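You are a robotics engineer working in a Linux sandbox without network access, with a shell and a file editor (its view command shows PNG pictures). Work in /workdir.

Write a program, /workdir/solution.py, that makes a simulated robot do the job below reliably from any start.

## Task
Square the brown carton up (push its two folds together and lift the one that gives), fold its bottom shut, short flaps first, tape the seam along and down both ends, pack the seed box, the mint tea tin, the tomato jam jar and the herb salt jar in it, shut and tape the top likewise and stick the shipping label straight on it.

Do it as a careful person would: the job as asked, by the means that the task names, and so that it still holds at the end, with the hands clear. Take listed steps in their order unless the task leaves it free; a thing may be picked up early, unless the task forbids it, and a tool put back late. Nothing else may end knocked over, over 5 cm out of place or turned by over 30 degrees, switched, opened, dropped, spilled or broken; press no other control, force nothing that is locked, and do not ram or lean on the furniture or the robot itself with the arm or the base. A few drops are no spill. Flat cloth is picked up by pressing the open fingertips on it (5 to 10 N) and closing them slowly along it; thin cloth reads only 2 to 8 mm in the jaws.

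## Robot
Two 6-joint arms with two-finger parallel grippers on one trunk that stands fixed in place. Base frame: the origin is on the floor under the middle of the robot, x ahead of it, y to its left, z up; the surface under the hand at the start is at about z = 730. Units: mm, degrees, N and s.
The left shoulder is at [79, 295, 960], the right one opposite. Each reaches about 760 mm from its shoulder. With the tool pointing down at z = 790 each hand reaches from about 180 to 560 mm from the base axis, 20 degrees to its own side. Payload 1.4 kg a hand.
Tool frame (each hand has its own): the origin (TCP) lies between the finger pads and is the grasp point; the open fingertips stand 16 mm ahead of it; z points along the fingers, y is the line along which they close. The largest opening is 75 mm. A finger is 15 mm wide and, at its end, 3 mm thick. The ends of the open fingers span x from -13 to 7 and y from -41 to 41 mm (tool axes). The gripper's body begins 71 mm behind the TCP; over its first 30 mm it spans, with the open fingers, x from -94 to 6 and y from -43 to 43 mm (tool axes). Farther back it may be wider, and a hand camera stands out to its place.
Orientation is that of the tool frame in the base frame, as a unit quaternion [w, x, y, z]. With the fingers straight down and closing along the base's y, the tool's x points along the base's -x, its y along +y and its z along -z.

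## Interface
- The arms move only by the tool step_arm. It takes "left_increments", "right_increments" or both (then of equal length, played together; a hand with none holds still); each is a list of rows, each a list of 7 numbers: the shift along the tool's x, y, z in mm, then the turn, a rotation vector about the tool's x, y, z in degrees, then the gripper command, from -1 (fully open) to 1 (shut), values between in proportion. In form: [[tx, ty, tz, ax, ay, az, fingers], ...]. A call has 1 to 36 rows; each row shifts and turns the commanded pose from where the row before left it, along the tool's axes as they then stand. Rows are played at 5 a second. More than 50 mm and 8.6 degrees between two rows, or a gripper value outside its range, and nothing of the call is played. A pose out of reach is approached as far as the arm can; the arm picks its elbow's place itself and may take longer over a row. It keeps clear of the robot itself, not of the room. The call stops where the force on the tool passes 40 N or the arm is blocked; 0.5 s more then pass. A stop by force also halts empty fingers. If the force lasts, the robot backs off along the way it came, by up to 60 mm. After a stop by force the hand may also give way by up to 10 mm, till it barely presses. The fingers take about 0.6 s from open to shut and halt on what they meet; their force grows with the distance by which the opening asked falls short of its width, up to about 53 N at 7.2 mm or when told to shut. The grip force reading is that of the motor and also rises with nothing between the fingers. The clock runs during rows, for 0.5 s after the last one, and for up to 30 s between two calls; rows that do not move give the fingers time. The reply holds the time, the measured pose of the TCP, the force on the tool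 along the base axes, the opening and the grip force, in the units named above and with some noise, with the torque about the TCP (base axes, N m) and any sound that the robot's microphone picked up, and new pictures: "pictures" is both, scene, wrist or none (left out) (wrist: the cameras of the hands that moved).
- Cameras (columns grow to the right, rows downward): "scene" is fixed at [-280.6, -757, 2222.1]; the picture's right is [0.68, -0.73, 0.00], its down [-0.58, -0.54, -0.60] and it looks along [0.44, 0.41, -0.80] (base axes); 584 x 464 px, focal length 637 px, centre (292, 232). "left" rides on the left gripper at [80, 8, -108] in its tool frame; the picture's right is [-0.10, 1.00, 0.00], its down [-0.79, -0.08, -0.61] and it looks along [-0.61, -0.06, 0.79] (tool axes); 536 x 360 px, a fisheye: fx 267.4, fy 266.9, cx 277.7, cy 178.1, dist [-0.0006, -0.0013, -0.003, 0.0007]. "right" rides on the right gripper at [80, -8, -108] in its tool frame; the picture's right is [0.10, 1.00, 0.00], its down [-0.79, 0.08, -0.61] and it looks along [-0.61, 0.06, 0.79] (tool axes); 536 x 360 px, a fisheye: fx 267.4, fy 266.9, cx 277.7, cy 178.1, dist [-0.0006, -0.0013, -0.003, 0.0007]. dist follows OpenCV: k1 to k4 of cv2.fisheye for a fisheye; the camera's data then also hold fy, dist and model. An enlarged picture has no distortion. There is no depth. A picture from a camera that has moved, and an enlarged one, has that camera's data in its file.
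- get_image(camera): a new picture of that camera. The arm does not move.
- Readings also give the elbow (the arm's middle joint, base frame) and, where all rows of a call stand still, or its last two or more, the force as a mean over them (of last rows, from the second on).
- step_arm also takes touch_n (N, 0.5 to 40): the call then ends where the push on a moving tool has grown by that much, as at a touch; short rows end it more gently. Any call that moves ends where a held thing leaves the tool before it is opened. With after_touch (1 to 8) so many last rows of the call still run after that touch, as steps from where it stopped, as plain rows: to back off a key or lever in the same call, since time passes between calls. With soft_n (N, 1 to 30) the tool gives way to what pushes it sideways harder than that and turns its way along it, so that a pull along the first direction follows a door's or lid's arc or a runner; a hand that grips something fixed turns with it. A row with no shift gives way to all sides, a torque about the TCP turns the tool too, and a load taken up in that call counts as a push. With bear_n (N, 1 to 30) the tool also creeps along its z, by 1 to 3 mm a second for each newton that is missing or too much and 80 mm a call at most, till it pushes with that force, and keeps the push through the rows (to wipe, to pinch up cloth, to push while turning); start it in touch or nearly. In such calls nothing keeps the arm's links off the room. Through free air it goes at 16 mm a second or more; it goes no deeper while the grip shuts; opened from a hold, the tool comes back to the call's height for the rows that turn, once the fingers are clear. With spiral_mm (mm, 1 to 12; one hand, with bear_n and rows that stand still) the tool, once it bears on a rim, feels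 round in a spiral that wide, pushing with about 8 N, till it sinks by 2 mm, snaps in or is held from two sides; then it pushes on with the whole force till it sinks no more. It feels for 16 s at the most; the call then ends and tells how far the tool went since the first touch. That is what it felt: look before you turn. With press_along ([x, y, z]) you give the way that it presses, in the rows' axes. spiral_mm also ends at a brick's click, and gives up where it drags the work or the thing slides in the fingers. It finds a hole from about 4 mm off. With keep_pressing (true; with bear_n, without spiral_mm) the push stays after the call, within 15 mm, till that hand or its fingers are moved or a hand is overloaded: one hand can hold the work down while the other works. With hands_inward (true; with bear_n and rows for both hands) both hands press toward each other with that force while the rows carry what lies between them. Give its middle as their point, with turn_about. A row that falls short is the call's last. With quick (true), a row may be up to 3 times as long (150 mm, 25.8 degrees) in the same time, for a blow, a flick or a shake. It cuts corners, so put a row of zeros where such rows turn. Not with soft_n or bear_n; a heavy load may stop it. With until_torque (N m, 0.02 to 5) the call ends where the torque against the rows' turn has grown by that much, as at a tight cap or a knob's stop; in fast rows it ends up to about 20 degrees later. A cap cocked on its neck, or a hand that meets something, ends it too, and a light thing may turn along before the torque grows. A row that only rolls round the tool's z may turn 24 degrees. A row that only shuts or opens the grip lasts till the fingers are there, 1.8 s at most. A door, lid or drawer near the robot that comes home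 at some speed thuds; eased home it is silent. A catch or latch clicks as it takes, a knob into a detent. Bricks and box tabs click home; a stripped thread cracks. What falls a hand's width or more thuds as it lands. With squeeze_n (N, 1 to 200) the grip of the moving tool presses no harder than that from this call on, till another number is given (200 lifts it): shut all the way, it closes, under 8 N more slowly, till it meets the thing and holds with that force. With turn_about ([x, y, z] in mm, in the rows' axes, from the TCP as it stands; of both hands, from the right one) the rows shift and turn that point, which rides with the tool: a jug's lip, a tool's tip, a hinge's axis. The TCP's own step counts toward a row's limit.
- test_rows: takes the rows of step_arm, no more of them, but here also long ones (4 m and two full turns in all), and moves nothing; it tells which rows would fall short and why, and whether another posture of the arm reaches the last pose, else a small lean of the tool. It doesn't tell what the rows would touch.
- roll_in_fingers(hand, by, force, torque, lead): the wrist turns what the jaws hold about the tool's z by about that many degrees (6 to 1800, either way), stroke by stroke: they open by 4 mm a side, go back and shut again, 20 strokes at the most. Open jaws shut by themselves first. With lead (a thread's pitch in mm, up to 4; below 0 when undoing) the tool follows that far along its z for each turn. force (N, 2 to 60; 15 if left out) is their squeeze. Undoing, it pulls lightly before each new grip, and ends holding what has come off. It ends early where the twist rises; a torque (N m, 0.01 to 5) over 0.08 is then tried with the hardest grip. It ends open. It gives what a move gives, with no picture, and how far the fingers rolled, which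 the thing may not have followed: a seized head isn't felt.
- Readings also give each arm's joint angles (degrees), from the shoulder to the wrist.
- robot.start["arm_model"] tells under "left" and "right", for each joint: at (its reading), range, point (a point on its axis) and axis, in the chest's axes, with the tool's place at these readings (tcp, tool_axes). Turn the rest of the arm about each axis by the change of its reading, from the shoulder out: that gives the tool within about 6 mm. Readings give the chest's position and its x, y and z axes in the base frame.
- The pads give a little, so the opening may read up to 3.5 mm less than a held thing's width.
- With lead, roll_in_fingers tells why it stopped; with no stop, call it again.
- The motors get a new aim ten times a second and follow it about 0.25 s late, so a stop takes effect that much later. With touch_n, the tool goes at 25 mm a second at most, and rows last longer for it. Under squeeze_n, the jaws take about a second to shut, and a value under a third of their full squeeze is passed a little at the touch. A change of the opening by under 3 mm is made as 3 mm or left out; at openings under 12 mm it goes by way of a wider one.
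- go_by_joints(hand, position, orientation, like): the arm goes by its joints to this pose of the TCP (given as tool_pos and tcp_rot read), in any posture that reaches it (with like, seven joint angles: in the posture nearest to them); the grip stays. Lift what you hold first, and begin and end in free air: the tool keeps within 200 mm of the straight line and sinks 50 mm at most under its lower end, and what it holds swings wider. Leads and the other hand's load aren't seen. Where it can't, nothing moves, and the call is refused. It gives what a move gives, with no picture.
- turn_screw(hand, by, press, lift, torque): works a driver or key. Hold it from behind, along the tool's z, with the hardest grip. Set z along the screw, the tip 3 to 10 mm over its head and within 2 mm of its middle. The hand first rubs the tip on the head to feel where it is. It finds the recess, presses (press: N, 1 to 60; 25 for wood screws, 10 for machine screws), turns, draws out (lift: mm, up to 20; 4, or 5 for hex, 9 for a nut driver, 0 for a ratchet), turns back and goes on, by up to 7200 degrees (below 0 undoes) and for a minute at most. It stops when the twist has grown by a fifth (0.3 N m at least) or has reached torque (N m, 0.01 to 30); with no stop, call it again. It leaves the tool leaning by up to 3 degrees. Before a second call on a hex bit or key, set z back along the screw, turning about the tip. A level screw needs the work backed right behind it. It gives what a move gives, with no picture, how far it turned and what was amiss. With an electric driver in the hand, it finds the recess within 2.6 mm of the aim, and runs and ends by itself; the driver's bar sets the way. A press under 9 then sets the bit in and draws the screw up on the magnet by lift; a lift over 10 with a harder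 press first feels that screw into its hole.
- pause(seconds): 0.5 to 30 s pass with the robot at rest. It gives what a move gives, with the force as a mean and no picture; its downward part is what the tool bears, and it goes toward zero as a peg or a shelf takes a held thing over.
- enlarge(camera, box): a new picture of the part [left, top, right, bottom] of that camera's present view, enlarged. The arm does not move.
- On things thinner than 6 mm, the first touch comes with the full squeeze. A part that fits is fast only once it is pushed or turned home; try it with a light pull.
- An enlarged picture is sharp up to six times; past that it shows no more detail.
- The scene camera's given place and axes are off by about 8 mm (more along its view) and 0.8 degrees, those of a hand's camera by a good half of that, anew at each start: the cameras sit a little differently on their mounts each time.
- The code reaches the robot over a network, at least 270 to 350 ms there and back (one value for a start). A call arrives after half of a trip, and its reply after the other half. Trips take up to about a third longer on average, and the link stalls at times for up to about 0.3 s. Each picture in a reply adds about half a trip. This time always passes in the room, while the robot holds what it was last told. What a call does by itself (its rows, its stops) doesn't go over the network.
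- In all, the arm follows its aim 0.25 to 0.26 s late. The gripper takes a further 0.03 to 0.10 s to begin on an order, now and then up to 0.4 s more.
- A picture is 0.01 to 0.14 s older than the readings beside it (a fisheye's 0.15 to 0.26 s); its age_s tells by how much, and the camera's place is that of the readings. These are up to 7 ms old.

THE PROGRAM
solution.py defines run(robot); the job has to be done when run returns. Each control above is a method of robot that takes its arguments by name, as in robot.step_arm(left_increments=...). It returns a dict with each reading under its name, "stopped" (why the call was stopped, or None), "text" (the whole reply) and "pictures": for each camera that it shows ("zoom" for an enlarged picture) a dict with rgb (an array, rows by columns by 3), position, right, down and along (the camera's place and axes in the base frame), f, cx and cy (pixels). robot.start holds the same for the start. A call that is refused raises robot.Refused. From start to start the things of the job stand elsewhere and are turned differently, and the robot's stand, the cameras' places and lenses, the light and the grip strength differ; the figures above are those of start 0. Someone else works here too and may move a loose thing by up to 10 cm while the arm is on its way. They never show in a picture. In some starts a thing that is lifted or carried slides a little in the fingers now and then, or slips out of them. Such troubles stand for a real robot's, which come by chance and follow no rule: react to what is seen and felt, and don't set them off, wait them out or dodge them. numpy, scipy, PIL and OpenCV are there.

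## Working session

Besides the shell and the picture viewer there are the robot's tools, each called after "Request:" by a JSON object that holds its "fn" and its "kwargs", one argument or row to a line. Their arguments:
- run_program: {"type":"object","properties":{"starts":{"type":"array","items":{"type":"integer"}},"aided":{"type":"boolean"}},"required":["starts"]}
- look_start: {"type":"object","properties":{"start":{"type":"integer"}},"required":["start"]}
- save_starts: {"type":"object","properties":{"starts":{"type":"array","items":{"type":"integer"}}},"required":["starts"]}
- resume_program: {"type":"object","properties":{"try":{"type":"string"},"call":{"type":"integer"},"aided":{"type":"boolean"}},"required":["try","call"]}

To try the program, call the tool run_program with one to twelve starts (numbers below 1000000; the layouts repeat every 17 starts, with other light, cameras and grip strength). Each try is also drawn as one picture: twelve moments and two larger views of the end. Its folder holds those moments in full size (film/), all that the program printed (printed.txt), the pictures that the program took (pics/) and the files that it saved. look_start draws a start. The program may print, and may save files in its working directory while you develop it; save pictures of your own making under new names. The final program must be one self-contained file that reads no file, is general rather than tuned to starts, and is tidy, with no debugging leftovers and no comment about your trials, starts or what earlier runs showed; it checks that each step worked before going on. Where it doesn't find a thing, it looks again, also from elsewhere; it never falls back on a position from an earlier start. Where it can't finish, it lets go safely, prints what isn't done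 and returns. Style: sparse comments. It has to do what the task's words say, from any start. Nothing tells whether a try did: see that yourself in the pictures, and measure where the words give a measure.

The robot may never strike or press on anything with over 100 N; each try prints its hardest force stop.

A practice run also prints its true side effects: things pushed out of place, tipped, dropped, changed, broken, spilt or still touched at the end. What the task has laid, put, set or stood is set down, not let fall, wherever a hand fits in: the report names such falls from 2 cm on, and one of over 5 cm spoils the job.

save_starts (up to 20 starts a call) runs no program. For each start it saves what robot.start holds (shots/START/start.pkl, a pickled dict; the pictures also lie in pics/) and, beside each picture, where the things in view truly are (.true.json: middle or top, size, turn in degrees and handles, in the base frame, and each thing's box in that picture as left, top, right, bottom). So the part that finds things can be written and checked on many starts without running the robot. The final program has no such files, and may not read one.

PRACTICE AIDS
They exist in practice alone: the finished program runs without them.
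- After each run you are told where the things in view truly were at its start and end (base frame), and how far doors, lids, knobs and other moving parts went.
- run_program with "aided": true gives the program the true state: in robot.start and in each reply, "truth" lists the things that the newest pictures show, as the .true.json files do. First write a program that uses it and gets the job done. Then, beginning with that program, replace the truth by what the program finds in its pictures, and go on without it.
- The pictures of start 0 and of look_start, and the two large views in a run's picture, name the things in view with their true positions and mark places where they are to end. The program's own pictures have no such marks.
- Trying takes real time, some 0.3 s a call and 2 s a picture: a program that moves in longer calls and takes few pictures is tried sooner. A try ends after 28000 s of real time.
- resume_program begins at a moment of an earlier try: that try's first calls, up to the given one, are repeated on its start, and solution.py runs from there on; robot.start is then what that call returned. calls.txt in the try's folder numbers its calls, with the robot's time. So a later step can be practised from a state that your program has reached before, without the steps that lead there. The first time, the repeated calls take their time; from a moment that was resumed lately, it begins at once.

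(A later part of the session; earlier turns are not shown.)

Request:
{"fn": "run_program", "kwargs": {
  "starts": [70,73,23,28,25,81,84,35,38,41,44,48]
}}

```text
start 70: the program ran to its end; ended at 1591 s after 535 calls; force stops 0; side effects: none; picture: runs/072_start70/film.png
truly, at the start (base frame, mm): brown carton middle [514.0, -158.0, 732.0], turned -96.0 degrees; seed box middle [716.0, -10.0, 745.0], turned 98.0 degrees; brown carton inside top [470.0, -154.0, 813.0], turned -96.0 degrees; mint tea tin middle [402.0, 155.0, 762.0], turned 0.0 degrees; tomato jam jar middle [510.0, 41.0, 761.0], turned 177.0 degrees; herb salt jar middle [521.0, 170.0, 759.0], turned 111.0 degrees; shipping label middle [698.0, 140.0, 805.0], turned -116.0 degrees; brown carton left bottom flap middle [431.0, -114.0, 738.0], turned to 0.0 degrees (shut 90.0, open 0.0); brown carton front bottom flap middle [423.0, -149.0, 732.0], turned to 0.0 degrees (shut 90.0, open 0.0); brown carton back bottom flap middle [407.0, -308.0, 741.0], turned to 0.0 degrees (shut 90.0, open 0.0); brown carton left wall middle [518.0, -123.0, 738.0], turned to 2.0 degrees (shut 90.0, open 0.0); brown carton back wall middle [498.0, -317.0, 741.0], turned to 178.0 degrees (shut 90.0, open 0.0); brown carton left top flap middle [605.0, -132.0, 738.0], turned to 0.0 degrees (shut 90.0, open 0.0); wooden tray middle [530.0, 546.0, 747.0], turned -90.0 degrees; brown carton front top flap middle [605.0, -167.0, 732.0], turned to 0.0 degrees (shut 90.0, open 0.0); brown carton back top flap middle [589.0, -327.0, 741.0], turned to 0.0 degrees (shut 90.0, open 0.0)
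truly, at the end (base frame, mm): brown carton middle [570.0, -84.0, 782.0], turned -51.0 degrees; shipping label middle [479.0, -167.0, 835.0], turned -142.0 degrees; brown carton back top flap middle [471.0, -157.0, 833.0], turned to 90.1 degrees (shut 90.0, open 0.0); brown carton back wall middle [439.0, -183.0, 782.0], turned to 88.3 degrees (shut 90.0, open 0.0); brown carton right top flap middle [553.0, -192.0, 829.0], turned to 89.8 degrees (shut 90.0, open 0.0); brown carton left top flap middle [456.0, -75.0, 829.0], turned to 89.8 degrees (shut 90.0, open 0.0); brown carton front top flap middle [538.0, -109.0, 833.0], turned to 90.1 degrees (shut 90.0, open 0.0); brown carton right wall middle [578.0, -224.0, 782.0], turned to 91.7 degrees (shut 90.0, open 0.0); brown carton left wall middle [431.0, -42.0, 782.0], turned to 91.7 degrees (shut 90.0, open 0.0); wooden tray middle [530.0, 546.0, 747.0], turned -90.0 degrees
truly, parts that move: brown carton left bottom flap turns from 90 (shut) to 0 (open) degrees: 0 at the start, 0 to 107.7 on the way, 89.7 at the end; brown carton front bottom flap turns from 90 (shut) to 0 (open) degrees: 0 at the start, -0.8 to 90.3 on the way, 90 at the end; brown carton back bottom flap turns from 90 (shut) to 0 (open) degrees: 0 at the start, -19.2 to 90.3 on the way, 90 at the end; brown carton left wall turns from 90 (shut) to 0 (open) degrees: 2 at the start, 2 to 135 on the way, 91.7 at the end; brown carton back wall turns from 90 (shut) to 0 (open) degrees: 178 at the start, 45 to 178 on the way, 88.3 at the end; brown carton left top flap turns from 90 (shut) to 0 (open) degrees: 0 at the start, 0 to 98.7 on the way, 89.8 at the end; brown carton front top flap turns from 90 (shut) to 0 (open) degrees: 0 at the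 start, -10.4 to 90.3 on the way, 90.1 at the end; brown carton back top flap turns from 90 (shut) to 0 (open) degrees: 0 at the start, -8.6 to 90.3 on the way, 90.1 at the end
0:0 1:162 2:269 3:322 4:442 5:632 6:684 7:1158 8:1299 9:1463 10:1487 END
t1591 real 3554 cpu 175

start 73: the program ran to its end; ended at 1576 s after 535 calls; force stops 0; side effects: none; picture: runs/072_start73/film.png
truly, at the start (base frame, mm): seed box middle [560.0, 273.0, 745.0], turned 175.0 degrees; brown carton inside top [465.0, -87.0, 813.0], turned -90.0 degrees; mint tea tin middle [405.0, 245.0, 762.0], turned 32.0 degrees; tomato jam jar middle [416.0, 142.0, 761.0], turned -158.0 degrees; herb salt jar middle [670.0, 65.0, 759.0], turned -66.0 degrees; shipping label middle [645.0, 178.0, 805.0], turned -90.0 degrees; brown carton left bottom flap middle [423.0, -52.0, 738.0], turned to 0.0 degrees (shut 90.0, open 0.0); brown carton front bottom flap middle [419.0, -87.0, 732.0], turned to 0.0 degrees (shut 90.0, open 0.0); brown carton back bottom flap middle [419.0, -247.0, 741.0], turned to 0.0 degrees (shut 90.0, open 0.0); brown carton left wall middle [510.0, -52.0, 738.0], turned to 2.0 degrees (shut 90.0, open 0.0); brown carton right bottom flap middle [423.0, -282.0, 735.0], turned to -0.0 degrees (shut 90.0, open 0.0); brown carton back wall middle [510.0, -247.0, 741.0], turned to 178.0 degrees (shut 90.0, open 0.0); brown carton right wall middle [510.0, -282.0, 735.0], turned to 2.0 degrees (shut 90.0, open 0.0); brown carton left top flap middle [597.0, -52.0, 738.0], turned to 0.0 degrees (shut 90.0, open 0.0); brown carton front top flap middle [601.0, -87.0, 732.0], turned to 0.0 degrees (shut 90.0, open 0.0); label feeder middle [671.0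, 178.0, 767.0], turned -90.0 degrees
truly, at the end (base frame, mm): brown carton middle [562.0, -78.0, 782.0], turned -58.0 degrees; shipping label middle [466.0, -147.0, 835.0], turned -150.0 degrees; brown carton back top flap middle [458.0, -144.0, 833.0], turned to 90.0 degrees (shut 90.0, open 0.0); brown carton back wall middle [423.0, -165.0, 782.0], turned to 90.1 degrees (shut 90.0, open 0.0); brown carton right top flap middle [533.0, -186.0, 829.0], turned to 89.8 degrees (shut 90.0, open 0.0); brown carton right wall middle [555.0, -221.0, 782.0], turned to 89.9 degrees (shut 90.0, open 0.0); brown carton left top flap middle [452.0, -57.0, 829.0], turned to 89.8 degrees (shut 90.0, open 0.0); brown carton front top flap middle [528.0, -100.0, 833.0], turned to 90.1 degrees (shut 90.0, open 0.0); red tape gun middle [540.0, -499.0, 759.0], turned 4.0 degrees; brown carton left wall middle [430.0, -23.0, 782.0], turned to 89.9 degrees (shut 90.0, open 0.0)
truly, parts that move: brown carton left bottom flap turns from 90 (shut) to 0 (open) degrees: 0 at the start, 0 to 109.5 on the way, 89.7 at the end; brown carton front bottom flap turns from 90 (shut) to 0 (open) degrees: 0 at the start, 0 to 90.3 on the way, 90 at the end; brown carton back bottom flap turns from 90 (shut) to 0 (open) degrees: 0 at the start, -17.7 to 90.3 on the way, 90 at the end; brown carton left wall turns from 90 (shut) to 0 (open) degrees: 2 at the start, 2 to 135 on the way, 89.9 at the end; brown carton right bottom flap turns from 90 (shut) to 0 (open) degrees: -0 at the start, -0 to 110.2 on the way, 89.7 at the end; brown carton back wall turns from 90 (shut) to 0 (open) degrees: 178 at the start, 45 to 178 on the way, 90.1 at the end; brown carton right wall turns from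 90 (shut) to 0 (open) degrees: 2 at the start, 2 to 135 on the way, 89.9 at the end; brown carton left top flap turns from 90 (shut) to 0 (open) degrees: 0 at the start, 0 to 93.6 on the way, 89.8 at the end
0:0 1:158 2:236 3:289 4:411 5:608 6:687 7:1101 8:1248 9:1419 10:1444 END
t1576 real 3577 cpu 168

start 23: the program ran to its end; ended at 1554 s after 632 calls; force stops 2, the hardest at 51 N; side effects: none; picture: runs/072_start23/film.png
truly, at the start (base frame, mm): brown carton middle [468.0, -93.0, 732.0], turned -74.0 degrees; seed box middle [647.0, 27.0, 745.0], turned 126.0 degrees; brown carton inside top [425.0, -105.0, 813.0], turned -74.0 degrees; mint tea tin middle [450.0, 218.0, 762.0], turned -144.0 degrees; tomato jam jar middle [411.0, 108.0, 761.0], turned -159.0 degrees; herb salt jar middle [570.0, 338.0, 759.0], turned -17.0 degrees; shipping label middle [651.0, 180.0, 805.0], turned -92.0 degrees; brown carton left bottom flap middle [374.0, -84.0, 738.0], turned to 0.0 degrees (shut 90.0, open 0.0); brown carton front bottom flap middle [380.0, -118.0, 732.0], turned to 0.0 degrees (shut 90.0, open 0.0); brown carton left wall middle [458.0, -59.0, 738.0], turned to 2.0 degrees (shut 90.0, open 0.0); brown carton back bottom flap middle [426.0, -272.0, 741.0], turned to 0.0 degrees (shut 90.0, open 0.0); brown carton right bottom flap middle [439.0, -304.0, 735.0], turned to -0.0 degrees (shut 90.0, open 0.0); brown carton back wall middle [513.0, -246.0, 741.0], turned to 178.0 degrees (shut 90.0, open 0.0); brown carton left top flap middle [542.0, -34.0, 738.0], turned to 0.0 degrees (shut 90.0, open 0.0); brown carton right wall middle [523.0, -280.0, 735.0], turned to 2.0 degrees (shut 90.0, open 0.0); brown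 carton front top flap middle [556.0, -67.0, 732.0], turned to 0.0 degrees (shut 90.0, open 0.0)
truly, at the end (base frame, mm): brown carton middle [391.0, -334.0, 861.0], turned -9.0 degrees; seed box middle [648.0, 59.0, 745.0], turned 134.0 degrees; mint tea tin middle [450.0, 218.0, 762.0], turned -144.0 degrees; tomato jam jar middle [381.0, 160.0, 761.0], turned -102.0 degrees; herb salt jar middle [570.0, 338.0, 759.0], turned -17.0 degrees; shipping label middle [651.0, 180.0, 805.0], turned -92.0 degrees; brown carton left bottom flap middle [296.0, -235.0, 949.0], turned to -2.4 degrees (shut 90.0, open 0.0); brown carton front bottom flap middle [396.0, -305.0, 940.0], turned to 45.8 degrees (shut 90.0, open 0.0); brown carton left wall middle [297.0, -236.0, 861.0], turned to 84.2 degrees (shut 90.0, open 0.0); brown carton back bottom flap middle [434.0, -175.0, 953.0], turned to -1.0 degrees (shut 90.0, open 0.0); brown carton right bottom flap middle [529.0, -275.0, 949.0], turned to -1.5 degrees (shut 90.0, open 0.0); brown carton back wall middle [434.0, -176.0, 861.0], turned to 95.8 degrees (shut 90.0, open 0.0); brown carton left top flap middle [297.0, -235.0, 774.0], turned to -1.2 degrees (shut 90.0, open 0.0); brown carton front top flap middle [392.0, -332.0, 770.0], turned to 3.2 degrees (shut 90.0, open 0.0); brown carton right wall middle [528.0, -274.0, 861.0], turned to 84.2 degrees (shut 90.0, open 0.0); brown carton back top flap middle [434.0, -176.0, 770.0], turned to -0.3 degrees (shut 90.0, open 0.0)
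truly, parts that move: brown carton left bottom flap turns from 90 (shut) to 0 (open) degrees: 0 at the start, -8.1 to 3.5 on the way, -2.4 at the end; brown carton front bottom flap turns from 90 (shut) to 0 (open) degrees: 0 at the start, -2.5 to 79.6 on the way, 45.8 at the end; brown carton left wall turns from 90 (shut) to 0 (open) degrees: 2 at the start, 2 to 135 on the way, 84.2 at the end; brown carton back bottom flap turns from 90 (shut) to 0 (open) degrees: 0 at the start, -8.7 to 0.1 on the way, -1 at the end; brown carton right bottom flap turns from 90 (shut) to 0 (open) degrees: -0 at the start, -3.6 to 8.4 on the way, -1.5 at the end; brown carton back wall turns from 90 (shut) to 0 (open) degrees: 178 at the start, 45 to 178 on the way, 95.8 at the end; brown carton left top flap turns from 90 (shut) to 0 (open) degrees: 0 at the start, -1.2 to 0.7 on the way, -1.2 at the end; brown carton right wall turns from 90 (shut) to 0 (open) degrees: 2 at the start, 2 to 135 on the way, 84.2 at the end
0:0 1:160 2:268 3:356 Mishap: the left arm does not get there
Mishap: the left arm does not get there
Mishap: the right arm does not get there
Mishap: the left arm does not get there
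Mishap: the right arm does not get there
Mishap: stopped in row 15 (right hand): the force on the tool passed its limit at 43 N (the readings are from after the stop); the commanded pose is now the measured one
Mishap: the right arm does not get there
Mishap: stopped in row 27 (right hand): the force on the tool passed its limit at 51 N (the readings are from after the stop); the commanded pose is now the measured one
Mishap: the right arm does not get there
Mishap: the left arm does not get there
Mishap: the right arm does not get there
Mishap: the right arm does not get there
Mishap: the right arm does not get there
Mishap: the right arm does not get there
Mishap: the right arm does not get there
Mishap: the right arm does not get there
Mishap: the right arm does not get there
Mishap: the right arm does not get there
Mishap: the right arm does not get there
Mishap: the right arm does not get there
Mishap: the right arm does not get there
 self.box[:3]), self.box[3:]]) for t in (1, 0.5, 0)))
           ~~~~~~~~~~~^^^^^^^^^^^^^^^^^^^^^^^^^^^^^^^^^^^^^^^^^^^^^^^^^^^^^^^^^^^^^^^^^^^^^^^^^^^^^^^^^^^^^^^^^^^^^^^^^^^
  File "solution.py", line 2324, in wrapped
    try: r = f(*a, **k)
             ~^^^^^^^^^
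  File "solution.py", line 1325, in locate
    raise Trouble('the carton is not as it should be')
<run_path>.Trouble: the carton is not as it should be

t1554 real 3025 cpu 359

start 28: the program ran to its end; ended at 1576 s after 527 calls; force stops 0; side effects: none; picture: runs/072_start28/film.png
truly, at the start (base frame, mm): brown carton middle [510.0, -87.0, 732.0], turned -90.0 degrees; seed box middle [680.0, 35.0, 745.0], turned 99.0 degrees; brown carton inside top [465.0, -87.0, 813.0], turned -90.0 degrees; mint tea tin middle [482.0, 286.0, 762.0], turned 114.0 degrees; tomato jam jar middle [384.0, 95.0, 761.0], turned -162.0 degrees; herb salt jar middle [561.0, 230.0, 759.0], turned 112.0 degrees; shipping label middle [645.0, 178.0, 805.0], turned -90.0 degrees; brown carton left bottom flap middle [423.0, -52.0, 738.0], turned to 0.0 degrees (shut 90.0, open 0.0); brown carton front bottom flap middle [419.0, -87.0, 732.0], turned to 0.0 degrees (shut 90.0, open 0.0); brown carton back bottom flap middle [419.0, -247.0, 741.0], turned to 0.0 degrees (shut 90.0, open 0.0); wooden tray middle [530.0, 596.0, 747.0], turned -90.0 degrees; brown carton right bottom flap middle [423.0, -282.0, 735.0], turned to -0.0 degrees (shut 90.0, open 0.0); brown carton left wall middle [510.0, -52.0, 738.0], turned to 2.0 degrees (shut 90.0, open 0.0); brown carton back wall middle [510.0, -247.0, 741.0], turned to 178.0 degrees (shut 90.0, open 0.0); brown carton right wall middle [510.0, -282.0, 735.0], turned to 2.0 degrees (shut 90.0, open 0.0); brown carton left top flap middle [597.0, -52.0, 738.0], turned to 0.0 degrees (shut 90.0, open 0.0)
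truly, at the end (base frame, mm): brown carton middle [573.0, -67.0, 782.0], turned -49.0 degrees; shipping label middle [486.0, -151.0, 836.0], turned -140.0 degrees; brown carton back top flap middle [481.0, -148.0, 833.0], turned to 90.1 degrees (shut 90.0, open 0.0); brown carton back wall middle [450.0, -175.0, 782.0], turned to 90.2 degrees (shut 90.0, open 0.0); brown carton right top flap middle [562.0, -178.0, 829.0], turned to 89.8 degrees (shut 90.0, open 0.0); brown carton left top flap middle [461.0, -64.0, 829.0], turned to 89.8 degrees (shut 90.0, open 0.0); brown carton front top flap middle [542.0, -94.0, 833.0], turned to 90.1 degrees (shut 90.0, open 0.0); brown carton right wall middle [589.0, -209.0, 782.0], turned to 89.8 degrees (shut 90.0, open 0.0); red tape gun middle [539.0, -500.0, 759.0], turned 3.0 degrees; brown carton left wall middle [434.0, -33.0, 782.0], turned to 89.8 degrees (shut 90.0, open 0.0)
truly, parts that move: brown carton left bottom flap turns from 90 (shut) to 0 (open) degrees: 0 at the start, 0 to 109.5 on the way, 89.7 at the end; brown carton front bottom flap turns from 90 (shut) to 0 (open) degrees: 0 at the start, 0 to 90.3 on the way, 90 at the end; brown carton back bottom flap turns from 90 (shut) to 0 (open) degrees: 0 at the start, -18.3 to 90.3 on the way, 90 at the end; brown carton right bottom flap turns from 90 (shut) to 0 (open) degrees: -0 at the start, -0 to 110.1 on the way, 89.7 at the end; brown carton left wall turns from 90 (shut) to 0 (open) degrees: 2 at the start, 2 to 135 on the way, 89.8 at the end; brown carton back wall turns from 90 (shut) to 0 (open) degrees: 178 at the start, 45 to 178 on the way, 90.2 at the end; brown carton right wall turns from 90 (shut) to 0 (open) degrees: 2 at the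 start, 2 to 135 on the way, 89.8 at the end; brown carton left top flap turns from 90 (shut) to 0 (open) degrees: 0 at the start, 0 to 97.7 on the way, 89.8 at the end
0:0 1:158 2:240 3:295 4:417 5:609 6:689 mint tea tin: the jaws read 0.0 mm
7:1106 8:1253 9:1417 10:1441 END
t1576 real 3624 cpu 170

start 25: the program ran to its end; ended at 1567 s after 501 calls; force stops 0; side effects: none; picture: runs/072_start25/film.png
truly, at the start (base frame, mm): brown carton middle [460.0, -137.0, 732.0], turned -90.0 degrees; seed box middle [498.0, 88.0, 745.0], turned 154.0 degrees; brown carton inside top [415.0, -137.0, 813.0], turned -90.0 degrees; mint tea tin middle [384.0, 212.0, 762.0], turned -20.0 degrees; tomato jam jar middle [361.0, 18.0, 761.0], turned 155.0 degrees; herb salt jar middle [469.0, 184.0, 759.0], turned -72.0 degrees; shipping label middle [595.0, 128.0, 805.0], turned -90.0 degrees; brown carton left bottom flap middle [373.0, -102.0, 738.0], turned to 0.0 degrees (shut 90.0, open 0.0); brown carton front bottom flap middle [369.0, -137.0, 732.0], turned to 0.0 degrees (shut 90.0, open 0.0); brown carton left wall middle [460.0, -102.0, 738.0], turned to 2.0 degrees (shut 90.0, open 0.0); brown carton back bottom flap middle [369.0, -297.0, 741.0], turned to 0.0 degrees (shut 90.0, open 0.0); brown carton back wall middle [460.0, -297.0, 741.0], turned to 178.0 degrees (shut 90.0, open 0.0); brown carton left top flap middle [547.0, -102.0, 738.0], turned to 0.0 degrees (shut 90.0, open 0.0); brown carton front top flap middle [551.0, -137.0, 732.0], turned to 0.0 degrees (shut 90.0, open 0.0); wooden tray middle [480.0, 546.0, 747.0], turned -90.0 degrees; brown carton back top flap middle [551.0, -297.0, 741.0], turned to 0.0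 degrees (shut 90.0, open 0.0)
truly, at the end (base frame, mm): brown carton middle [505.0, -114.0, 782.0], turned -59.0 degrees; shipping label middle [405.0, -187.0, 835.0], turned -151.0 degrees; brown carton back top flap middle [403.0, -183.0, 833.0], turned to 90.1 degrees (shut 90.0, open 0.0); brown carton back wall middle [368.0, -204.0, 782.0], turned to 92.2 degrees (shut 90.0, open 0.0); brown carton right top flap middle [474.0, -225.0, 829.0], turned to 89.8 degrees (shut 90.0, open 0.0); brown carton right wall middle [497.0, -259.0, 782.0], turned to 87.8 degrees (shut 90.0, open 0.0); brown carton front top flap middle [470.0, -135.0, 833.0], turned to 90.1 degrees (shut 90.0, open 0.0); brown carton left top flap middle [398.0, -93.0, 829.0], turned to 89.8 degrees (shut 90.0, open 0.0); brown carton left wall middle [376.0, -59.0, 782.0], turned to 87.8 degrees (shut 90.0, open 0.0); wooden tray middle [480.0, 546.0, 747.0], turned -90.0 degrees; red tape gun middle [494.0, -550.0, 759.0], turned 8.0 degrees
truly, parts that move: brown carton left bottom flap turns from 90 (shut) to 0 (open) degrees: 0 at the start, 0 to 108.4 on the way, 89.7 at the end; brown carton front bottom flap turns from 90 (shut) to 0 (open) degrees: 0 at the start, -1 to 90.3 on the way, 90 at the end; brown carton left wall turns from 90 (shut) to 0 (open) degrees: 2 at the start, 2 to 135 on the way, 87.8 at the end; brown carton back bottom flap turns from 90 (shut) to 0 (open) degrees: 0 at the start, -18.4 to 90.3 on the way, 90 at the end; brown carton back wall turns from 90 (shut) to 0 (open) degrees: 178 at the start, 45 to 178 on the way, 92.2 at the end; brown carton left top flap turns from 90 (shut) to 0 (open) degrees: 0 at the start, -0.1 to 96.5 on the way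, 89.8 at the end; brown carton front top flap turns from 90 (shut) to 0 (open) degrees: 0 at the start, -9.8 to 90.3 on the way, 90.1 at the end; brown carton back top flap turns from 90 (shut) to 0 (open) degrees: 0 at the start, -9.3 to 90.3 on the way, 90.1 at the end
0:0 1:216 2:297 3:349 4:474 5:668 6:720 7:1113 8:1268 9:1436 10:1460 END
t1566 real 3412 cpu 143

start 81: the program ran to its end; ended at 1843 s after 623 calls; force stops 1, the hardest at 46 N; side effects: none; picture: runs/072_start81/film.png
truly, at the start (base frame, mm): brown carton middle [255.0, -105.0, 732.0], turned -61.0 degrees; seed box middle [259.0, 257.0, 745.0], turned -159.0 degrees; brown carton inside top [216.0, -127.0, 813.0], turned -61.0 degrees; mint tea tin middle [321.0, 99.0, 762.0], turned -31.0 degrees; tomato jam jar middle [213.0, 96.0, 761.0], turned -127.0 degrees; herb salt jar middle [389.0, 279.0, 759.0], turned 81.0 degrees; shipping label middle [452.0, 114.0, 805.0], turned -80.0 degrees; brown carton left top flap middle [315.0, -32.0, 738.0], turned to 0.0 degrees (shut 90.0, open 0.0); brown carton front top flap middle [335.0, -61.0, 732.0], turned to 0.0 degrees (shut 90.0, open 0.0); brown carton left wall middle [238.0, -74.0, 738.0], turned to 2.0 degrees (shut 90.0, open 0.0); label feeder middle [478.0, 118.0, 767.0], turned -80.0 degrees; brown carton back top flap middle [413.0, -201.0, 741.0], turned to 0.0 degrees (shut 90.0, open 0.0); brown carton back wall middle [333.0, -245.0, 741.0], turned to 178.0 degrees (shut 90.0, open 0.0); brown carton left bottom flap middle [162.0, -117.0, 738.0], turned to 0.0 degrees (shut 90.0, open 0.0); brown carton front bottom flap middle [175.0, -149.0, 732.0], turned to 0.0 degrees (shut 90.0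, open 0.0); brown carton back bottom flap middle [253.0, -289.0, 741.0], turned to 0.0 degrees (shut 90.0, open 0.0)
truly, at the end (base frame, mm): brown carton middle [483.0, -113.0, 782.0], turned -59.0 degrees; shipping label middle [380.0, -177.0, 835.0], turned -150.0 degrees; brown carton back top flap middle [376.0, -172.0, 833.0], turned to 90.1 degrees (shut 90.0, open 0.0); brown carton right top flap middle [451.0, -218.0, 829.0], turned to 89.8 degrees (shut 90.0, open 0.0); brown carton back wall middle [340.0, -193.0, 782.0], turned to 88.9 degrees (shut 90.0, open 0.0); brown carton right wall middle [471.0, -254.0, 782.0], turned to 91.1 degrees (shut 90.0, open 0.0); brown carton front top flap middle [448.0, -133.0, 833.0], turned to 90.1 degrees (shut 90.0, open 0.0); red tape gun middle [351.0, -530.0, 759.0], turned 22.0 degrees; brown carton left top flap middle [372.0, -88.0, 829.0], turned to 89.8 degrees (shut 90.0, open 0.0); wooden tray middle [330.0, 546.0, 747.0], turned -90.0 degrees; brown carton left wall middle [352.0, -52.0, 782.0], turned to 91.1 degrees (shut 90.0, open 0.0); label feeder middle [478.0, 118.0, 767.0], turned -80.0 degrees; brown carton left bottom flap middle [372.0, -88.0, 735.0], turned to 89.7 degrees (shut 90.0, open 0.0)
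truly, parts that move: brown carton left top flap turns from 90 (shut) to 0 (open) degrees: 0 at the start, 0 to 99.6 on the way, 89.8 at the end; brown carton front top flap turns from 90 (shut) to 0 (open) degrees: 0 at the start, -11.5 to 90.3 on the way, 90.1 at the end; brown carton left wall turns from 90 (shut) to 0 (open) degrees: 2 at the start, 2 to 135 on the way, 91.1 at the end; brown carton back top flap turns from 90 (shut) to 0 (open) degrees: 0 at the start, -10.3 to 90.3 on the way, 90.1 at the end; brown carton back wall turns from 90 (shut) to 0 (open) degrees: 178 at the start, 45 to 178 on the way, 88.9 at the end; brown carton left bottom flap turns from 90 (shut) to 0 (open) degrees: 0 at the start, 0 to 110.9 on the way, 89.7 at the end; brown carton front bottom flap turns from 90 (shut) to 0 (open) degrees: 0 at the start, -1.6 to 90.3 on the way, 90 at the end; brown carton back bottom flap turns from 90 (shut) to 0 (open) degrees: 0 at the start, -18.3 to 90.3 on the way, 90 at the end
0:0 1:167 2:285 3:329 4:527 5:850 6:921 tomato jam jar: stopped in row 15 (right hand): the force on the tool passed its limit at 46 N (the readings are from after the stop); the commanded pose is now the measured one
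7:1434 8:1586 9:1746 10:1746 END
t1843 real 4205 cpu 246

start 84: the program ran to its end; ended at 1430 s after 481 calls; force stops 0; side effects: none; picture: runs/072_start84/film.png
truly, at the start (base frame, mm): brown carton middle [335.0, -155.0, 732.0], turned -100.0 degrees; seed box middle [397.0, 40.0, 745.0], turned -79.0 degrees; brown carton inside top [291.0, -147.0, 813.0], turned -100.0 degrees; mint tea tin middle [289.0, 199.0, 762.0], turned -176.0 degrees; tomato jam jar middle [238.0, 22.0, 761.0], turned -75.0 degrees; herb salt jar middle [362.0, 141.0, 759.0], turned 8.0 degrees; shipping label middle [506.0, 190.0, 805.0], turned -104.0 degrees; wooden tray middle [380.0, 546.0, 747.0], turned -90.0 degrees; brown carton left bottom flap middle [255.0, -105.0, 738.0], turned to 0.0 degrees (shut 90.0, open 0.0); brown carton left wall middle [341.0, -121.0, 738.0], turned to 2.0 degrees (shut 90.0, open 0.0); brown carton front bottom flap middle [245.0, -139.0, 732.0], turned to 0.0 degrees (shut 90.0, open 0.0); brown carton back wall middle [306.0, -312.0, 741.0], turned to 178.0 degrees (shut 90.0, open 0.0); brown carton back bottom flap middle [216.0, -296.0, 741.0], turned to 0.0 degrees (shut 90.0, open 0.0); brown carton left top flap middle [427.0, -136.0, 738.0], turned to 0.0 degrees (shut 90.0, open 0.0); brown carton front top flap middle [425.0, -172.0, 732.0], turned to 0.0 degrees (shut 90.0, open 0.0); brown carton back top flap middle [396.0, -329.0, 741.0], turned to 0.0 degrees (shut 90.0, open 0.0)
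truly, at the end (base frame, mm): brown carton middle [506.0, -108.0, 782.0], turned -59.0 degrees; shipping label middle [408.0, -174.0, 835.0], turned -150.0 degrees; brown carton back top flap middle [401.0, -172.0, 833.0], turned to 90.1 degrees (shut 90.0, open 0.0); brown carton back wall middle [366.0, -192.0, 782.0], turned to 90.1 degrees (shut 90.0, open 0.0); brown carton right top flap middle [475.0, -216.0, 829.0], turned to 89.8 degrees (shut 90.0, open 0.0); brown carton right wall middle [496.0, -251.0, 782.0], turned to 89.9 degrees (shut 90.0, open 0.0); brown carton front top flap middle [471.0, -129.0, 833.0], turned to 90.1 degrees (shut 90.0, open 0.0); brown carton left top flap middle [397.0, -85.0, 829.0], turned to 89.8 degrees (shut 90.0, open 0.0); wooden tray middle [380.0, 546.0, 747.0], turned -90.0 degrees; red tape gun middle [408.0, -568.0, 759.0], turned -1.0 degrees; label feeder middle [531.0, 183.0, 767.0], turned -104.0 degrees; brown carton left wall middle [376.0, -50.0, 782.0], turned to 89.9 degrees (shut 90.0, open 0.0)
truly, parts that move: brown carton left bottom flap turns from 90 (shut) to 0 (open) degrees: 0 at the start, 0 to 110.5 on the way, 89.7 at the end; brown carton left wall turns from 90 (shut) to 0 (open) degrees: 2 at the start, 2 to 135 on the way, 89.9 at the end; brown carton front bottom flap turns from 90 (shut) to 0 (open) degrees: 0 at the start, 0 to 90.3 on the way, 90 at the end; brown carton back wall turns from 90 (shut) to 0 (open) degrees: 178 at the start, 45 to 178 on the way, 90.1 at the end; brown carton back bottom flap turns from 90 (shut) to 0 (open) degrees: 0 at the start, -16.8 to 90.3 on the way, 90 at the end; brown carton left top flap turns from 90 (shut) to 0 (open) degrees: 0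 at the start, 0 to 101.4 on the way, 89.8 at the end; brown carton front top flap turns from 90 (shut) to 0 (open) degrees: 0 at the start, -10.9 to 90.3 on the way, 90.1 at the end; brown carton back top flap turns from 90 (shut) to 0 (open) degrees: 0 at the start, -10.3 to 90.3 on the way, 90.1 at the end
0:0 1:138 2:280 3:326 4:447 5:635 6:684 7:993 8:1138 9:1304 10:1327 END
t1430 real 3288 cpu 143

start 35: the program ran to its end; ended at 1755 s after 576 calls; force stops 1, the hardest at 47 N; side effects: none; picture: runs/072_start35/film.png
truly, at the start (base frame, mm): brown carton middle [439.0, -191.0, 732.0], turned -70.0 degrees; seed box middle [426.0, 6.0, 745.0], turned 131.0 degrees; brown carton inside top [397.0, -206.0, 813.0], turned -70.0 degrees; mint tea tin middle [296.0, 235.0, 762.0], turned -89.0 degrees; tomato jam jar middle [303.0, 24.0, 761.0], turned -46.0 degrees; herb salt jar middle [394.0, 164.0, 759.0], turned -74.0 degrees; shipping label middle [597.0, 36.0, 805.0], turned -114.0 degrees; brown carton left bottom flap middle [345.0, -188.0, 738.0], turned to 0.0 degrees (shut 90.0, open 0.0); brown carton front bottom flap middle [354.0, -223.0, 732.0], turned to 0.0 degrees (shut 90.0, open 0.0); brown carton left wall middle [427.0, -158.0, 738.0], turned to 2.0 degrees (shut 90.0, open 0.0); brown carton back bottom flap middle [409.0, -373.0, 741.0], turned to 0.0 degrees (shut 90.0, open 0.0); brown carton back wall middle [495.0, -341.0, 741.0], turned to 178.0 degrees (shut 90.0, open 0.0); brown carton left top flap middle [509.0, -128.0, 738.0], turned to 0.0 degrees (shut 90.0, open 0.0); brown carton front top flap middle [525.0, -159.0, 732.0], turned to 0.0 degrees (shut 90.0, open 0.0); brown carton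 right bottom flap middle [425.0, -404.0, 735.0], turned to -0.0 degrees (shut 90.0, open 0.0); brown carton right wall middle [507.0, -374.0, 735.0], turned to 2.0 degrees (shut 90.0, open 0.0)
truly, at the end (base frame, mm): brown carton middle [568.0, -119.0, 782.0], turned -60.0 degrees; shipping label middle [466.0, -189.0, 835.0], turned -149.0 degrees; brown carton back top flap middle [460.0, -177.0, 833.0], turned to 90.0 degrees (shut 90.0, open 0.0); brown carton back wall middle [425.0, -198.0, 782.0], turned to 88.3 degrees (shut 90.0, open 0.0); brown carton right top flap middle [536.0, -224.0, 829.0], turned to 89.8 degrees (shut 90.0, open 0.0); wooden tray middle [430.0, 496.0, 747.0], turned -90.0 degrees; brown carton left top flap middle [457.0, -94.0, 829.0], turned to 89.8 degrees (shut 90.0, open 0.0); brown carton front top flap middle [533.0, -140.0, 833.0], turned to 90.1 degrees (shut 90.0, open 0.0); brown carton right wall middle [555.0, -260.0, 782.0], turned to 91.7 degrees (shut 90.0, open 0.0); brown carton back bottom flap middle [460.0, -177.0, 732.0], turned to 90.0 degrees (shut 90.0, open 0.0); brown carton left wall middle [437.0, -58.0, 782.0], turned to 91.7 degrees (shut 90.0, open 0.0); red tape gun middle [425.0, -624.0, 759.0], turned 17.0 degrees
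truly, parts that move: brown carton left bottom flap turns from 90 (shut) to 0 (open) degrees: 0 at the start, 0 to 107 on the way, 89.7 at the end; brown carton front bottom flap turns from 90 (shut) to 0 (open) degrees: 0 at the start, -0.9 to 90.3 on the way, 90 at the end; brown carton left wall turns from 90 (shut) to 0 (open) degrees: 2 at the start, 2 to 135 on the way, 91.7 at the end; brown carton back bottom flap turns from 90 (shut) to 0 (open) degrees: 0 at the start, -19.1 to 90.3 on the way, 90 at the end; brown carton back wall turns from 90 (shut) to 0 (open) degrees: 178 at the start, 45 to 178 on the way, 88.3 at the end; brown carton left top flap turns from 90 (shut) to 0 (open) degrees: 0 at the start, 0 to 98.9 on the way, 89.8 at the end; brown carton front top flap turns from 90 (shut) to 0 (open) degrees: 0 at the start, -9.7 to 90.3 on the way, 90.1 at the end; brown carton right bottom flap turns from 90 (shut) to 0 (open) degrees: -0 at the start, -0 to 111.9 on the way, 89.7 at the end
0:0 1:228 2:340 3:401 4:574 5:736 6:817 tomato jam jar: stopped in row 14 (right hand): the force on the tool passed its limit at 47 N (the readings are from after the stop); the commanded pose is now the measured one
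7:1304 8:1461 9:1625 10:1625 END
t1755 real 4078 cpu 208

start 38: the program ran to its end; ended at 1657 s after 528 calls; force stops 0; side effects: none; picture: runs/072_start38/film.png
truly, at the start (base frame, mm): brown carton middle [410.0, -137.0, 732.0], turned -90.0 degrees; seed box middle [415.0, 60.0, 745.0], turned -82.0 degrees; brown carton inside top [365.0, -137.0, 813.0], turned -90.0 degrees; mint tea tin middle [280.0, 249.0, 762.0], turned 134.0 degrees; tomato jam jar middle [281.0, 71.0, 761.0], turned -89.0 degrees; herb salt jar middle [371.0, 170.0, 759.0], turned 123.0 degrees; shipping label middle [545.0, 128.0, 805.0], turned -90.0 degrees; brown carton left bottom flap middle [323.0, -102.0, 738.0], turned to 0.0 degrees (shut 90.0, open 0.0); brown carton front bottom flap middle [319.0, -137.0, 732.0], turned to 0.0 degrees (shut 90.0, open 0.0); brown carton left wall middle [410.0, -102.0, 738.0], turned to 2.0 degrees (shut 90.0, open 0.0); brown carton back bottom flap middle [319.0, -297.0, 741.0], turned to 0.0 degrees (shut 90.0, open 0.0); brown carton left top flap middle [497.0, -102.0, 738.0], turned to 0.0 degrees (shut 90.0, open 0.0); label feeder middle [571.0, 128.0, 767.0], turned -90.0 degrees; brown carton right bottom flap middle [323.0, -332.0, 735.0], turned to -0.0 degrees (shut 90.0, open 0.0); brown carton back wall middle [410.0, -297.0, 741.0], turned to 178.0 degrees (shut 90.0, open 0.0); brown carton front top flap middle [501.0, -137.0, 732.0], turned to 0.0 degrees (shut 90.0, open 0.0)
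truly, at the end (base frame, mm): brown carton middle [501.0, -106.0, 782.0], turned -53.0 degrees; shipping label middle [408.0, -180.0, 835.0], turned -143.0 degrees; brown carton back top flap middle [399.0, -175.0, 833.0], turned to 90.1 degrees (shut 90.0, open 0.0); brown carton back wall middle [366.0, -199.0, 782.0], turned to 88.2 degrees (shut 90.0, open 0.0); brown carton right top flap middle [480.0, -213.0, 829.0], turned to 89.8 degrees (shut 90.0, open 0.0); brown carton left top flap middle [387.0, -92.0, 829.0], turned to 89.8 degrees (shut 90.0, open 0.0); brown carton right wall middle [503.0, -246.0, 782.0], turned to 91.8 degrees (shut 90.0, open 0.0); brown carton front top flap middle [468.0, -130.0, 833.0], turned to 90.1 degrees (shut 90.0, open 0.0); brown carton back bottom flap middle [399.0, -175.0, 732.0], turned to 90.0 degrees (shut 90.0, open 0.0); red tape gun middle [441.0, -551.0, 759.0], turned 4.0 degrees; wooden tray middle [430.0, 546.0, 747.0], turned -90.0 degrees; brown carton left wall middle [364.0, -58.0, 782.0], turned to 91.8 degrees (shut 90.0, open 0.0)
truly, parts that move: brown carton left bottom flap turns from 90 (shut) to 0 (open) degrees: 0 at the start, 0 to 106.8 on the way, 89.7 at the end; brown carton front bottom flap turns from 90 (shut) to 0 (open) degrees: 0 at the start, -1 to 90.3 on the way, 90 at the end; brown carton left wall turns from 90 (shut) to 0 (open) degrees: 2 at the start, 2 to 135 on the way, 91.8 at the end; brown carton back bottom flap turns from 90 (shut) to 0 (open) degrees: 0 at the start, -18.5 to 90.3 on the way, 90 at the end; brown carton left top flap turns from 90 (shut) to 0 (open) degrees: 0 at the start, 0 to 97.8 on the way, 89.8 at the end; brown carton right bottom flap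 turns from 90 (shut) to 0 (open) degrees: -0 at the start, -0 to 110.4 on the way, 89.7 at the end; brown carton back wall turns from 90 (shut) to 0 (open) degrees: 178 at the start, 45 to 178 on the way, 88.2 at the end; brown carton front top flap turns from 90 (shut) to 0 (open) degrees: 0 at the start, -10 to 90.3 on the way, 90.1 at the end
0:0 1:180 2:288 3:341 4:510 5:696 6:752 7:1217 8:1371 9:1528 10:1551 END
t1657 real 3759 cpu 163

start 41: the program ran to its end; ended at 1755 s after 555 calls; force stops 0; side effects: none; picture: runs/072_start41/film.png
truly, at the start (base frame, mm): brown carton middle [407.0, -204.0, 732.0], turned -77.0 degrees; seed box middle [447.0, 42.0, 745.0], turned 57.0 degrees; brown carton inside top [364.0, -214.0, 813.0], turned -77.0 degrees; mint tea tin middle [447.0, 166.0, 762.0], turned -138.0 degrees; tomato jam jar middle [321.0, 18.0, 761.0], turned 130.0 degrees; herb salt jar middle [357.0, 138.0, 759.0], turned -34.0 degrees; shipping label middle [596.0, 52.0, 805.0], turned -82.0 degrees; brown carton left bottom flap middle [314.0, -190.0, 738.0], turned to 0.0 degrees (shut 90.0, open 0.0); brown carton front bottom flap middle [318.0, -225.0, 732.0], turned to 0.0 degrees (shut 90.0, open 0.0); brown carton left wall middle [400.0, -170.0, 738.0], turned to 2.0 degrees (shut 90.0, open 0.0); brown carton left top flap middle [485.0, -150.0, 738.0], turned to 0.0 degrees (shut 90.0, open 0.0); wooden tray middle [430.0, 496.0, 747.0], turned -90.0 degrees; brown carton front top flap middle [496.0, -184.0, 732.0], turned to 0.0 degrees (shut 90.0, open 0.0); brown carton back bottom flap middle [354.0, -381.0, 741.0], turned to 0.0 degrees (shut 90.0, open 0.0); brown carton back wall middle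 [443.0, -360.0, 741.0], turned to 178.0 degrees (shut 90.0, open 0.0); brown carton right bottom flap middle [366.0, -414.0, 735.0], turned to -0.0 degrees (shut 90.0, open 0.0)
truly, at the end (base frame, mm): brown carton middle [525.0, -206.0, 782.0], turned -80.0 degrees; shipping label middle [399.0, -233.0, 835.0], turned -170.0 degrees; brown carton back top flap middle [403.0, -223.0, 833.0], turned to 90.1 degrees (shut 90.0, open 0.0); brown carton right top flap middle [458.0, -293.0, 829.0], turned to 89.8 degrees (shut 90.0, open 0.0); brown carton back wall middle [363.0, -230.0, 782.0], turned to 88.8 degrees (shut 90.0, open 0.0); brown carton right wall middle [464.0, -333.0, 782.0], turned to 91.2 degrees (shut 90.0, open 0.0); brown carton front top flap middle [485.0, -213.0, 833.0], turned to 90.1 degrees (shut 90.0, open 0.0); brown carton left top flap middle [430.0, -143.0, 829.0], turned to 89.8 degrees (shut 90.0, open 0.0); brown carton back bottom flap middle [403.0, -223.0, 732.0], turned to 90.0 degrees (shut 90.0, open 0.0); wooden tray middle [430.0, 496.0, 747.0], turned -90.0 degrees; brown carton left wall middle [424.0, -103.0, 782.0], turned to 91.2 degrees (shut 90.0, open 0.0)
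truly, parts that move: brown carton left bottom flap turns from 90 (shut) to 0 (open) degrees: 0 at the start, 0 to 112 on the way, 89.7 at the end; brown carton front bottom flap turns from 90 (shut) to 0 (open) degrees: 0 at the start, -0.9 to 90.2 on the way, 90 at the end; brown carton left wall turns from 90 (shut) to 0 (open) degrees: 2 at the start, 2 to 135 on the way, 91.2 at the end; brown carton left top flap turns from 90 (shut) to 0 (open) degrees: 0 at the start, 0 to 97.4 on the way, 89.8 at the end; brown carton front top flap turns from 90 (shut) to 0 (open) degrees: 0 at the start, -9.1 to 90.3 on the way, 90.1 at the end; brown carton back bottom flap turns from 90 (shut) to 0 (open) degrees: 0 at the start, -20.8 to 90.3 on the way, 90 at the end; brown carton back wall turns from 90 (shut) to 0 (open) degrees: 178 at the start, 45 to 178 on the way, 88.8 at the end; brown carton right bottom flap turns from 90 (shut) to 0 (open) degrees: -0 at the start, -0 to 110 on the way, 89.7 at the end
0:0 1:198 2:318 3:373 4:543 5:724 6:804 7:1108 8:1275 9:1587 10:1613 END
t1755 real 3986 cpu 178

start 44: the program ran to its end; ended at 1095 s after 403 calls; force stops 20, the hardest at 52 N; side effects: parcel jam is still touched; picture: runs/072_start44/film.png
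truly, at the start (base frame, mm): brown carton middle [360.0, -237.0, 732.0], turned -90.0 degrees; seed box middle [383.0, -24.0, 745.0], turned -135.0 degrees; brown carton inside top [315.0, -237.0, 813.0], turned -90.0 degrees; mint tea tin middle [226.0, 143.0, 762.0], turned 56.0 degrees; tomato jam jar middle [228.0, -81.0, 761.0], turned 12.0 degrees; herb salt jar middle [342.0, 90.0, 759.0], turned 73.0 degrees; shipping label middle [495.0, 28.0, 805.0], turned -90.0 degrees; brown carton back wall middle [360.0, -397.0, 741.0], turned to 178.0 degrees (shut 90.0, open 0.0); brown carton back bottom flap middle [269.0, -397.0, 741.0], turned to 0.0 degrees (shut 90.0, open 0.0); wooden tray middle [380.0, 446.0, 747.0], turned -90.0 degrees; brown carton front bottom flap middle [269.0, -237.0, 732.0], turned to 0.0 degrees (shut 90.0, open 0.0); brown carton right bottom flap middle [273.0, -432.0, 735.0], turned to -0.0 degrees (shut 90.0, open 0.0); brown carton right wall middle [360.0, -432.0, 735.0], turned to 2.0 degrees (shut 90.0, open 0.0); brown carton left bottom flap middle [273.0, -202.0, 738.0], turned to 0.0 degrees (shut 90.0, open 0.0); brown carton left wall middle [360.0, -202.0, 738.0], turned to 2.0 degrees (shut 90.0, open 0.0); brown carton back top flap middle [451.0, -397.0, 741.0], turned to 0.0 degrees (shut 90.0, open 0.0)
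truly, at the end (base frame, mm): brown carton middle [391.0, -266.0, 732.0], turned -98.0 degrees; seed box middle [346.0, 219.0, 745.0], turned -18.0 degrees; brown carton inside top [347.0, -259.0, 813.0], turned -98.0 degrees; mint tea tin middle [226.0, 143.0, 762.0], turned 56.0 degrees; tomato jam jar middle [285.0, 342.0, 1007.0], turned 94.0 degrees; herb salt jar middle [329.0, 120.0, 759.0], turned 68.0 degrees; shipping label middle [495.0, 28.0, 805.0], turned -90.0 degrees; brown carton back bottom flap middle [278.0, -411.0, 741.0], turned to 0.0 degrees (shut 90.0, open 0.0); brown carton back wall middle [369.0, -424.0, 741.0], turned to 178.0 degrees (shut 90.0, open 0.0); brown carton right bottom flap middle [277.0, -447.0, 735.0], turned to -0.0 degrees (shut 90.0, open 0.0); wooden tray middle [380.0, 446.0, 747.0], turned -90.0 degrees; brown carton front bottom flap middle [301.0, -253.0, 732.0], turned to 0.1 degrees (shut 90.0, open 0.0); brown carton left bottom flap middle [309.0, -219.0, 738.0], turned to 0.0 degrees (shut 90.0, open 0.0); brown carton right wall middle [364.0, -459.0, 735.0], turned to 2.0 degrees (shut 90.0, open 0.0); brown carton left wall middle [396.0, -231.0, 738.0], turned to 2.0 degrees (shut 90.0, open 0.0); brown carton back top flap middle [459.0, -437.0, 741.0], turned to 0.0 degrees (shut 90.0, open 0.0)
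truly, parts that move: brown carton back wall turns from 90 (shut) to 0 (open) degrees: 178 at the start, 178 to 178 on the way, 178 at the end; brown carton back bottom flap turns from 90 (shut) to 0 (open) degrees: 0 at the start, 0 to 0 on the way, 0 at the end; brown carton front bottom flap turns from 90 (shut) to 0 (open) degrees: 0 at the start, 0 to 0.1 on the way, 0.1 at the end; brown carton right bottom flap turns from 90 (shut) to 0 (open) degrees: -0 at the start, -0 to -0 on the way, -0 at the end; brown carton right wall turns from 90 (shut) to 0 (open) degrees: 2 at the start, 2 to 2 on the way, 2 at the end; brown carton left bottom flap turns from 90 (shut) to 0 (open) degrees: 0 at the start, 0 to 0 on the way, 0 at the end; brown carton left wall turns from 90 (shut) to 0 (open) degrees: 2 at the start, 2 to 2 on the way, 2 at the end; brown carton back top flap turns from 90 (shut) to 0 (open) degrees: 0 at the start, 0 to 0 on the way, 0 at the end
commanded pose is now the measured one
Mishap: stopped in row 5 (left hand): the force on the tool passed its limit at 48 N (the readings are from after the stop); the commanded pose is now the measured one
Mishap: stopped in row 3 (left hand): the force on the tool passed its limit at 42 N (the readings are from after the stop); the commanded pose is now the measured one
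Mishap: stopped in row 3 (left hand): the force on the tool passed its limit at 41 N (the readings are from after the stop); the commanded pose is now the measured one
Mishap: stopped in row 3 (left hand): the force on the tool passed its limit at 42 N (the readings are from after the stop); the commanded pose is now the measured one
Mishap: stopped in row 3 (left hand): the force on the tool passed its limit at 41 N (the readings are from after the stop); the commanded pose is now the measured one
Mishap: stopped in row 4 (left hand): the force on the tool passed its limit at 49 N (the readings are from after the stop); the commanded pose is now the measured one
Mishap: stopped in row 3 (left hand): the force on the tool passed its limit at 42 N (the readings are from after the stop); the commanded pose is now the measured one
Mishap: stopped in row 3 (left hand): the force on the tool passed its limit at 44 N (the readings are from after the stop); the commanded pose is now the measured one
Mishap: stopped in row 3 (left hand): the force on the tool passed its limit at 46 N (the readings are from after the stop); the commanded pose is now the measured one
Mishap: stopped in row 6 (left hand): the force on the tool passed its limit at 42 N (the readings are from after the stop); the commanded pose is now the measured one
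Mishap: stopped in row 5 (left hand): the force on the tool passed its limit at 45 N (the readings are from after the stop); the commanded pose is now the measured one
Mishap: stopped in row 3 (left hand): the force on the tool passed its limit at 41 N (the readings are from after the stop); the commanded pose is now the measured one
Mishap: stopped in row 5 (left hand): the force on the tool passed its limit at 42 N (the readings are from after the stop); the commanded pose is now the measured one
Traceback (most recent call last):
  File "solution.py", line 2380, in develop
    step()
    ~~~~^^
  File "solution.py", line 1729, in square_up
    raise Trouble('the carton does not stay square')
<run_path>.Trouble: the carton does not stay square

t1094 real 2880 cpu 225

start 48: the program ran to its end; ended at 1572 s after 511 calls; force stops 0; side effects: none; picture: runs/072_start48/film.png
truly, at the start (base frame, mm): brown carton middle [336.0, -209.0, 732.0], turned -87.0 degrees; seed box middle [361.0, -15.0, 745.0], turned 95.0 degrees; brown carton inside top [291.0, -211.0, 813.0], turned -87.0 degrees; mint tea tin middle [433.0, 245.0, 762.0], turned 111.0 degrees; tomato jam jar middle [306.0, 180.0, 761.0], turned -75.0 degrees; herb salt jar middle [379.0, 111.0, 759.0], turned -87.0 degrees; shipping label middle [526.0, 102.0, 805.0], turned -70.0 degrees; brown carton left wall middle [334.0, -174.0, 738.0], turned to 2.0 degrees (shut 90.0, open 0.0); brown carton left bottom flap middle [246.0, -179.0, 738.0], turned to 0.0 degrees (shut 90.0, open 0.0); brown carton front bottom flap middle [245.0, -214.0, 732.0], turned to 0.0 degrees (shut 90.0, open 0.0); brown carton left top flap middle [421.0, -168.0, 738.0], turned to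 0.0 degrees (shut 90.0, open 0.0); brown carton front top flap middle [427.0, -203.0, 732.0], turned to 0.0 degrees (shut 90.0, open 0.0); label feeder middle [550.0, 111.0, 767.0], turned -70.0 degrees; brown carton back wall middle [345.0, -368.0, 741.0], turned to 178.0 degrees (shut 90.0, open 0.0); brown carton back bottom flap middle [254.0, -374.0, 741.0], turned to 0.0 degrees (shut 90.0, open 0.0); brown carton back top flap middle [436.0, -363.0, 741.0], turned to 0.0 degrees (shut 90.0, open 0.0)
truly, at the end (base frame, mm): brown carton middle [510.0, -157.0, 782.0], turned -72.0 degrees; shipping label middle [402.0, -198.0, 835.0], turned -162.0 degrees; brown carton back top flap middle [393.0, -196.0, 833.0], turned to 90.0 degrees (shut 90.0, open 0.0); brown carton right top flap middle [456.0, -255.0, 829.0], turned to 89.8 degrees (shut 90.0, open 0.0); brown carton back wall middle [355.0, -208.0, 782.0], turned to 90.2 degrees (shut 90.0, open 0.0); brown carton right wall middle [469.0, -293.0, 782.0], turned to 89.8 degrees (shut 90.0, open 0.0); brown carton front top flap middle [471.0, -169.0, 833.0], turned to 90.1 degrees (shut 90.0, open 0.0); brown carton left top flap middle [408.0, -110.0, 829.0], turned to 89.8 degrees (shut 90.0, open 0.0); brown carton back bottom flap middle [393.0, -196.0, 732.0], turned to 90.0 degrees (shut 90.0, open 0.0); wooden tray middle [430.0, 496.0, 747.0], turned -90.0 degrees; brown carton left wall middle [395.0, -72.0, 782.0], turned to 89.8 degrees (shut 90.0, open 0.0); red tape gun middle [466.0, -613.0, 759.0], turned -8.0 degrees; label feeder middle [551.0, 111.0, 767.0], turned -70.0 degrees
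truly, parts that move: brown carton left wall turns from 90 (shut) to 0 (open) degrees: 2 at the start, 2 to 135 on the way, 89.8 at the end; brown carton left bottom flap turns from 90 (shut) to 0 (open) degrees: 0 at the start, 0 to 112 on the way, 89.7 at the end; brown carton front bottom flap turns from 90 (shut) to 0 (open) degrees: 0 at the start, -14.7 to 90.3 on the way, 90 at the end; brown carton left top flap turns from 90 (shut) to 0 (open) degrees: 0 at the start, 0 to 101.2 on the way, 89.8 at the end; brown carton front top flap turns from 90 (shut) to 0 (open) degrees: 0 at the start, -10.8 to 90.3 on the way, 90.1 at the end; brown carton back wall turns from 90 (shut) to 0 (open) degrees: 178 at the start, 45 to 178 on the way, 90.2 at the end; brown carton back bottom flap turns from 90 (shut) to 0 (open) degrees: 0 at the start, -9.2 to 90.3 on the way, 90 at the end; brown carton back top flap turns from 90 (shut) to 0 (open) degrees: 0 at the start, -9.7 to 90.3 on the way, 90 at the end
0:0 1:188 2:302 3:361 4:491 5:680 6:765 7:1101 8:1252 9:1416 10:1442 END
t1571 real 3520 cpu 163
```

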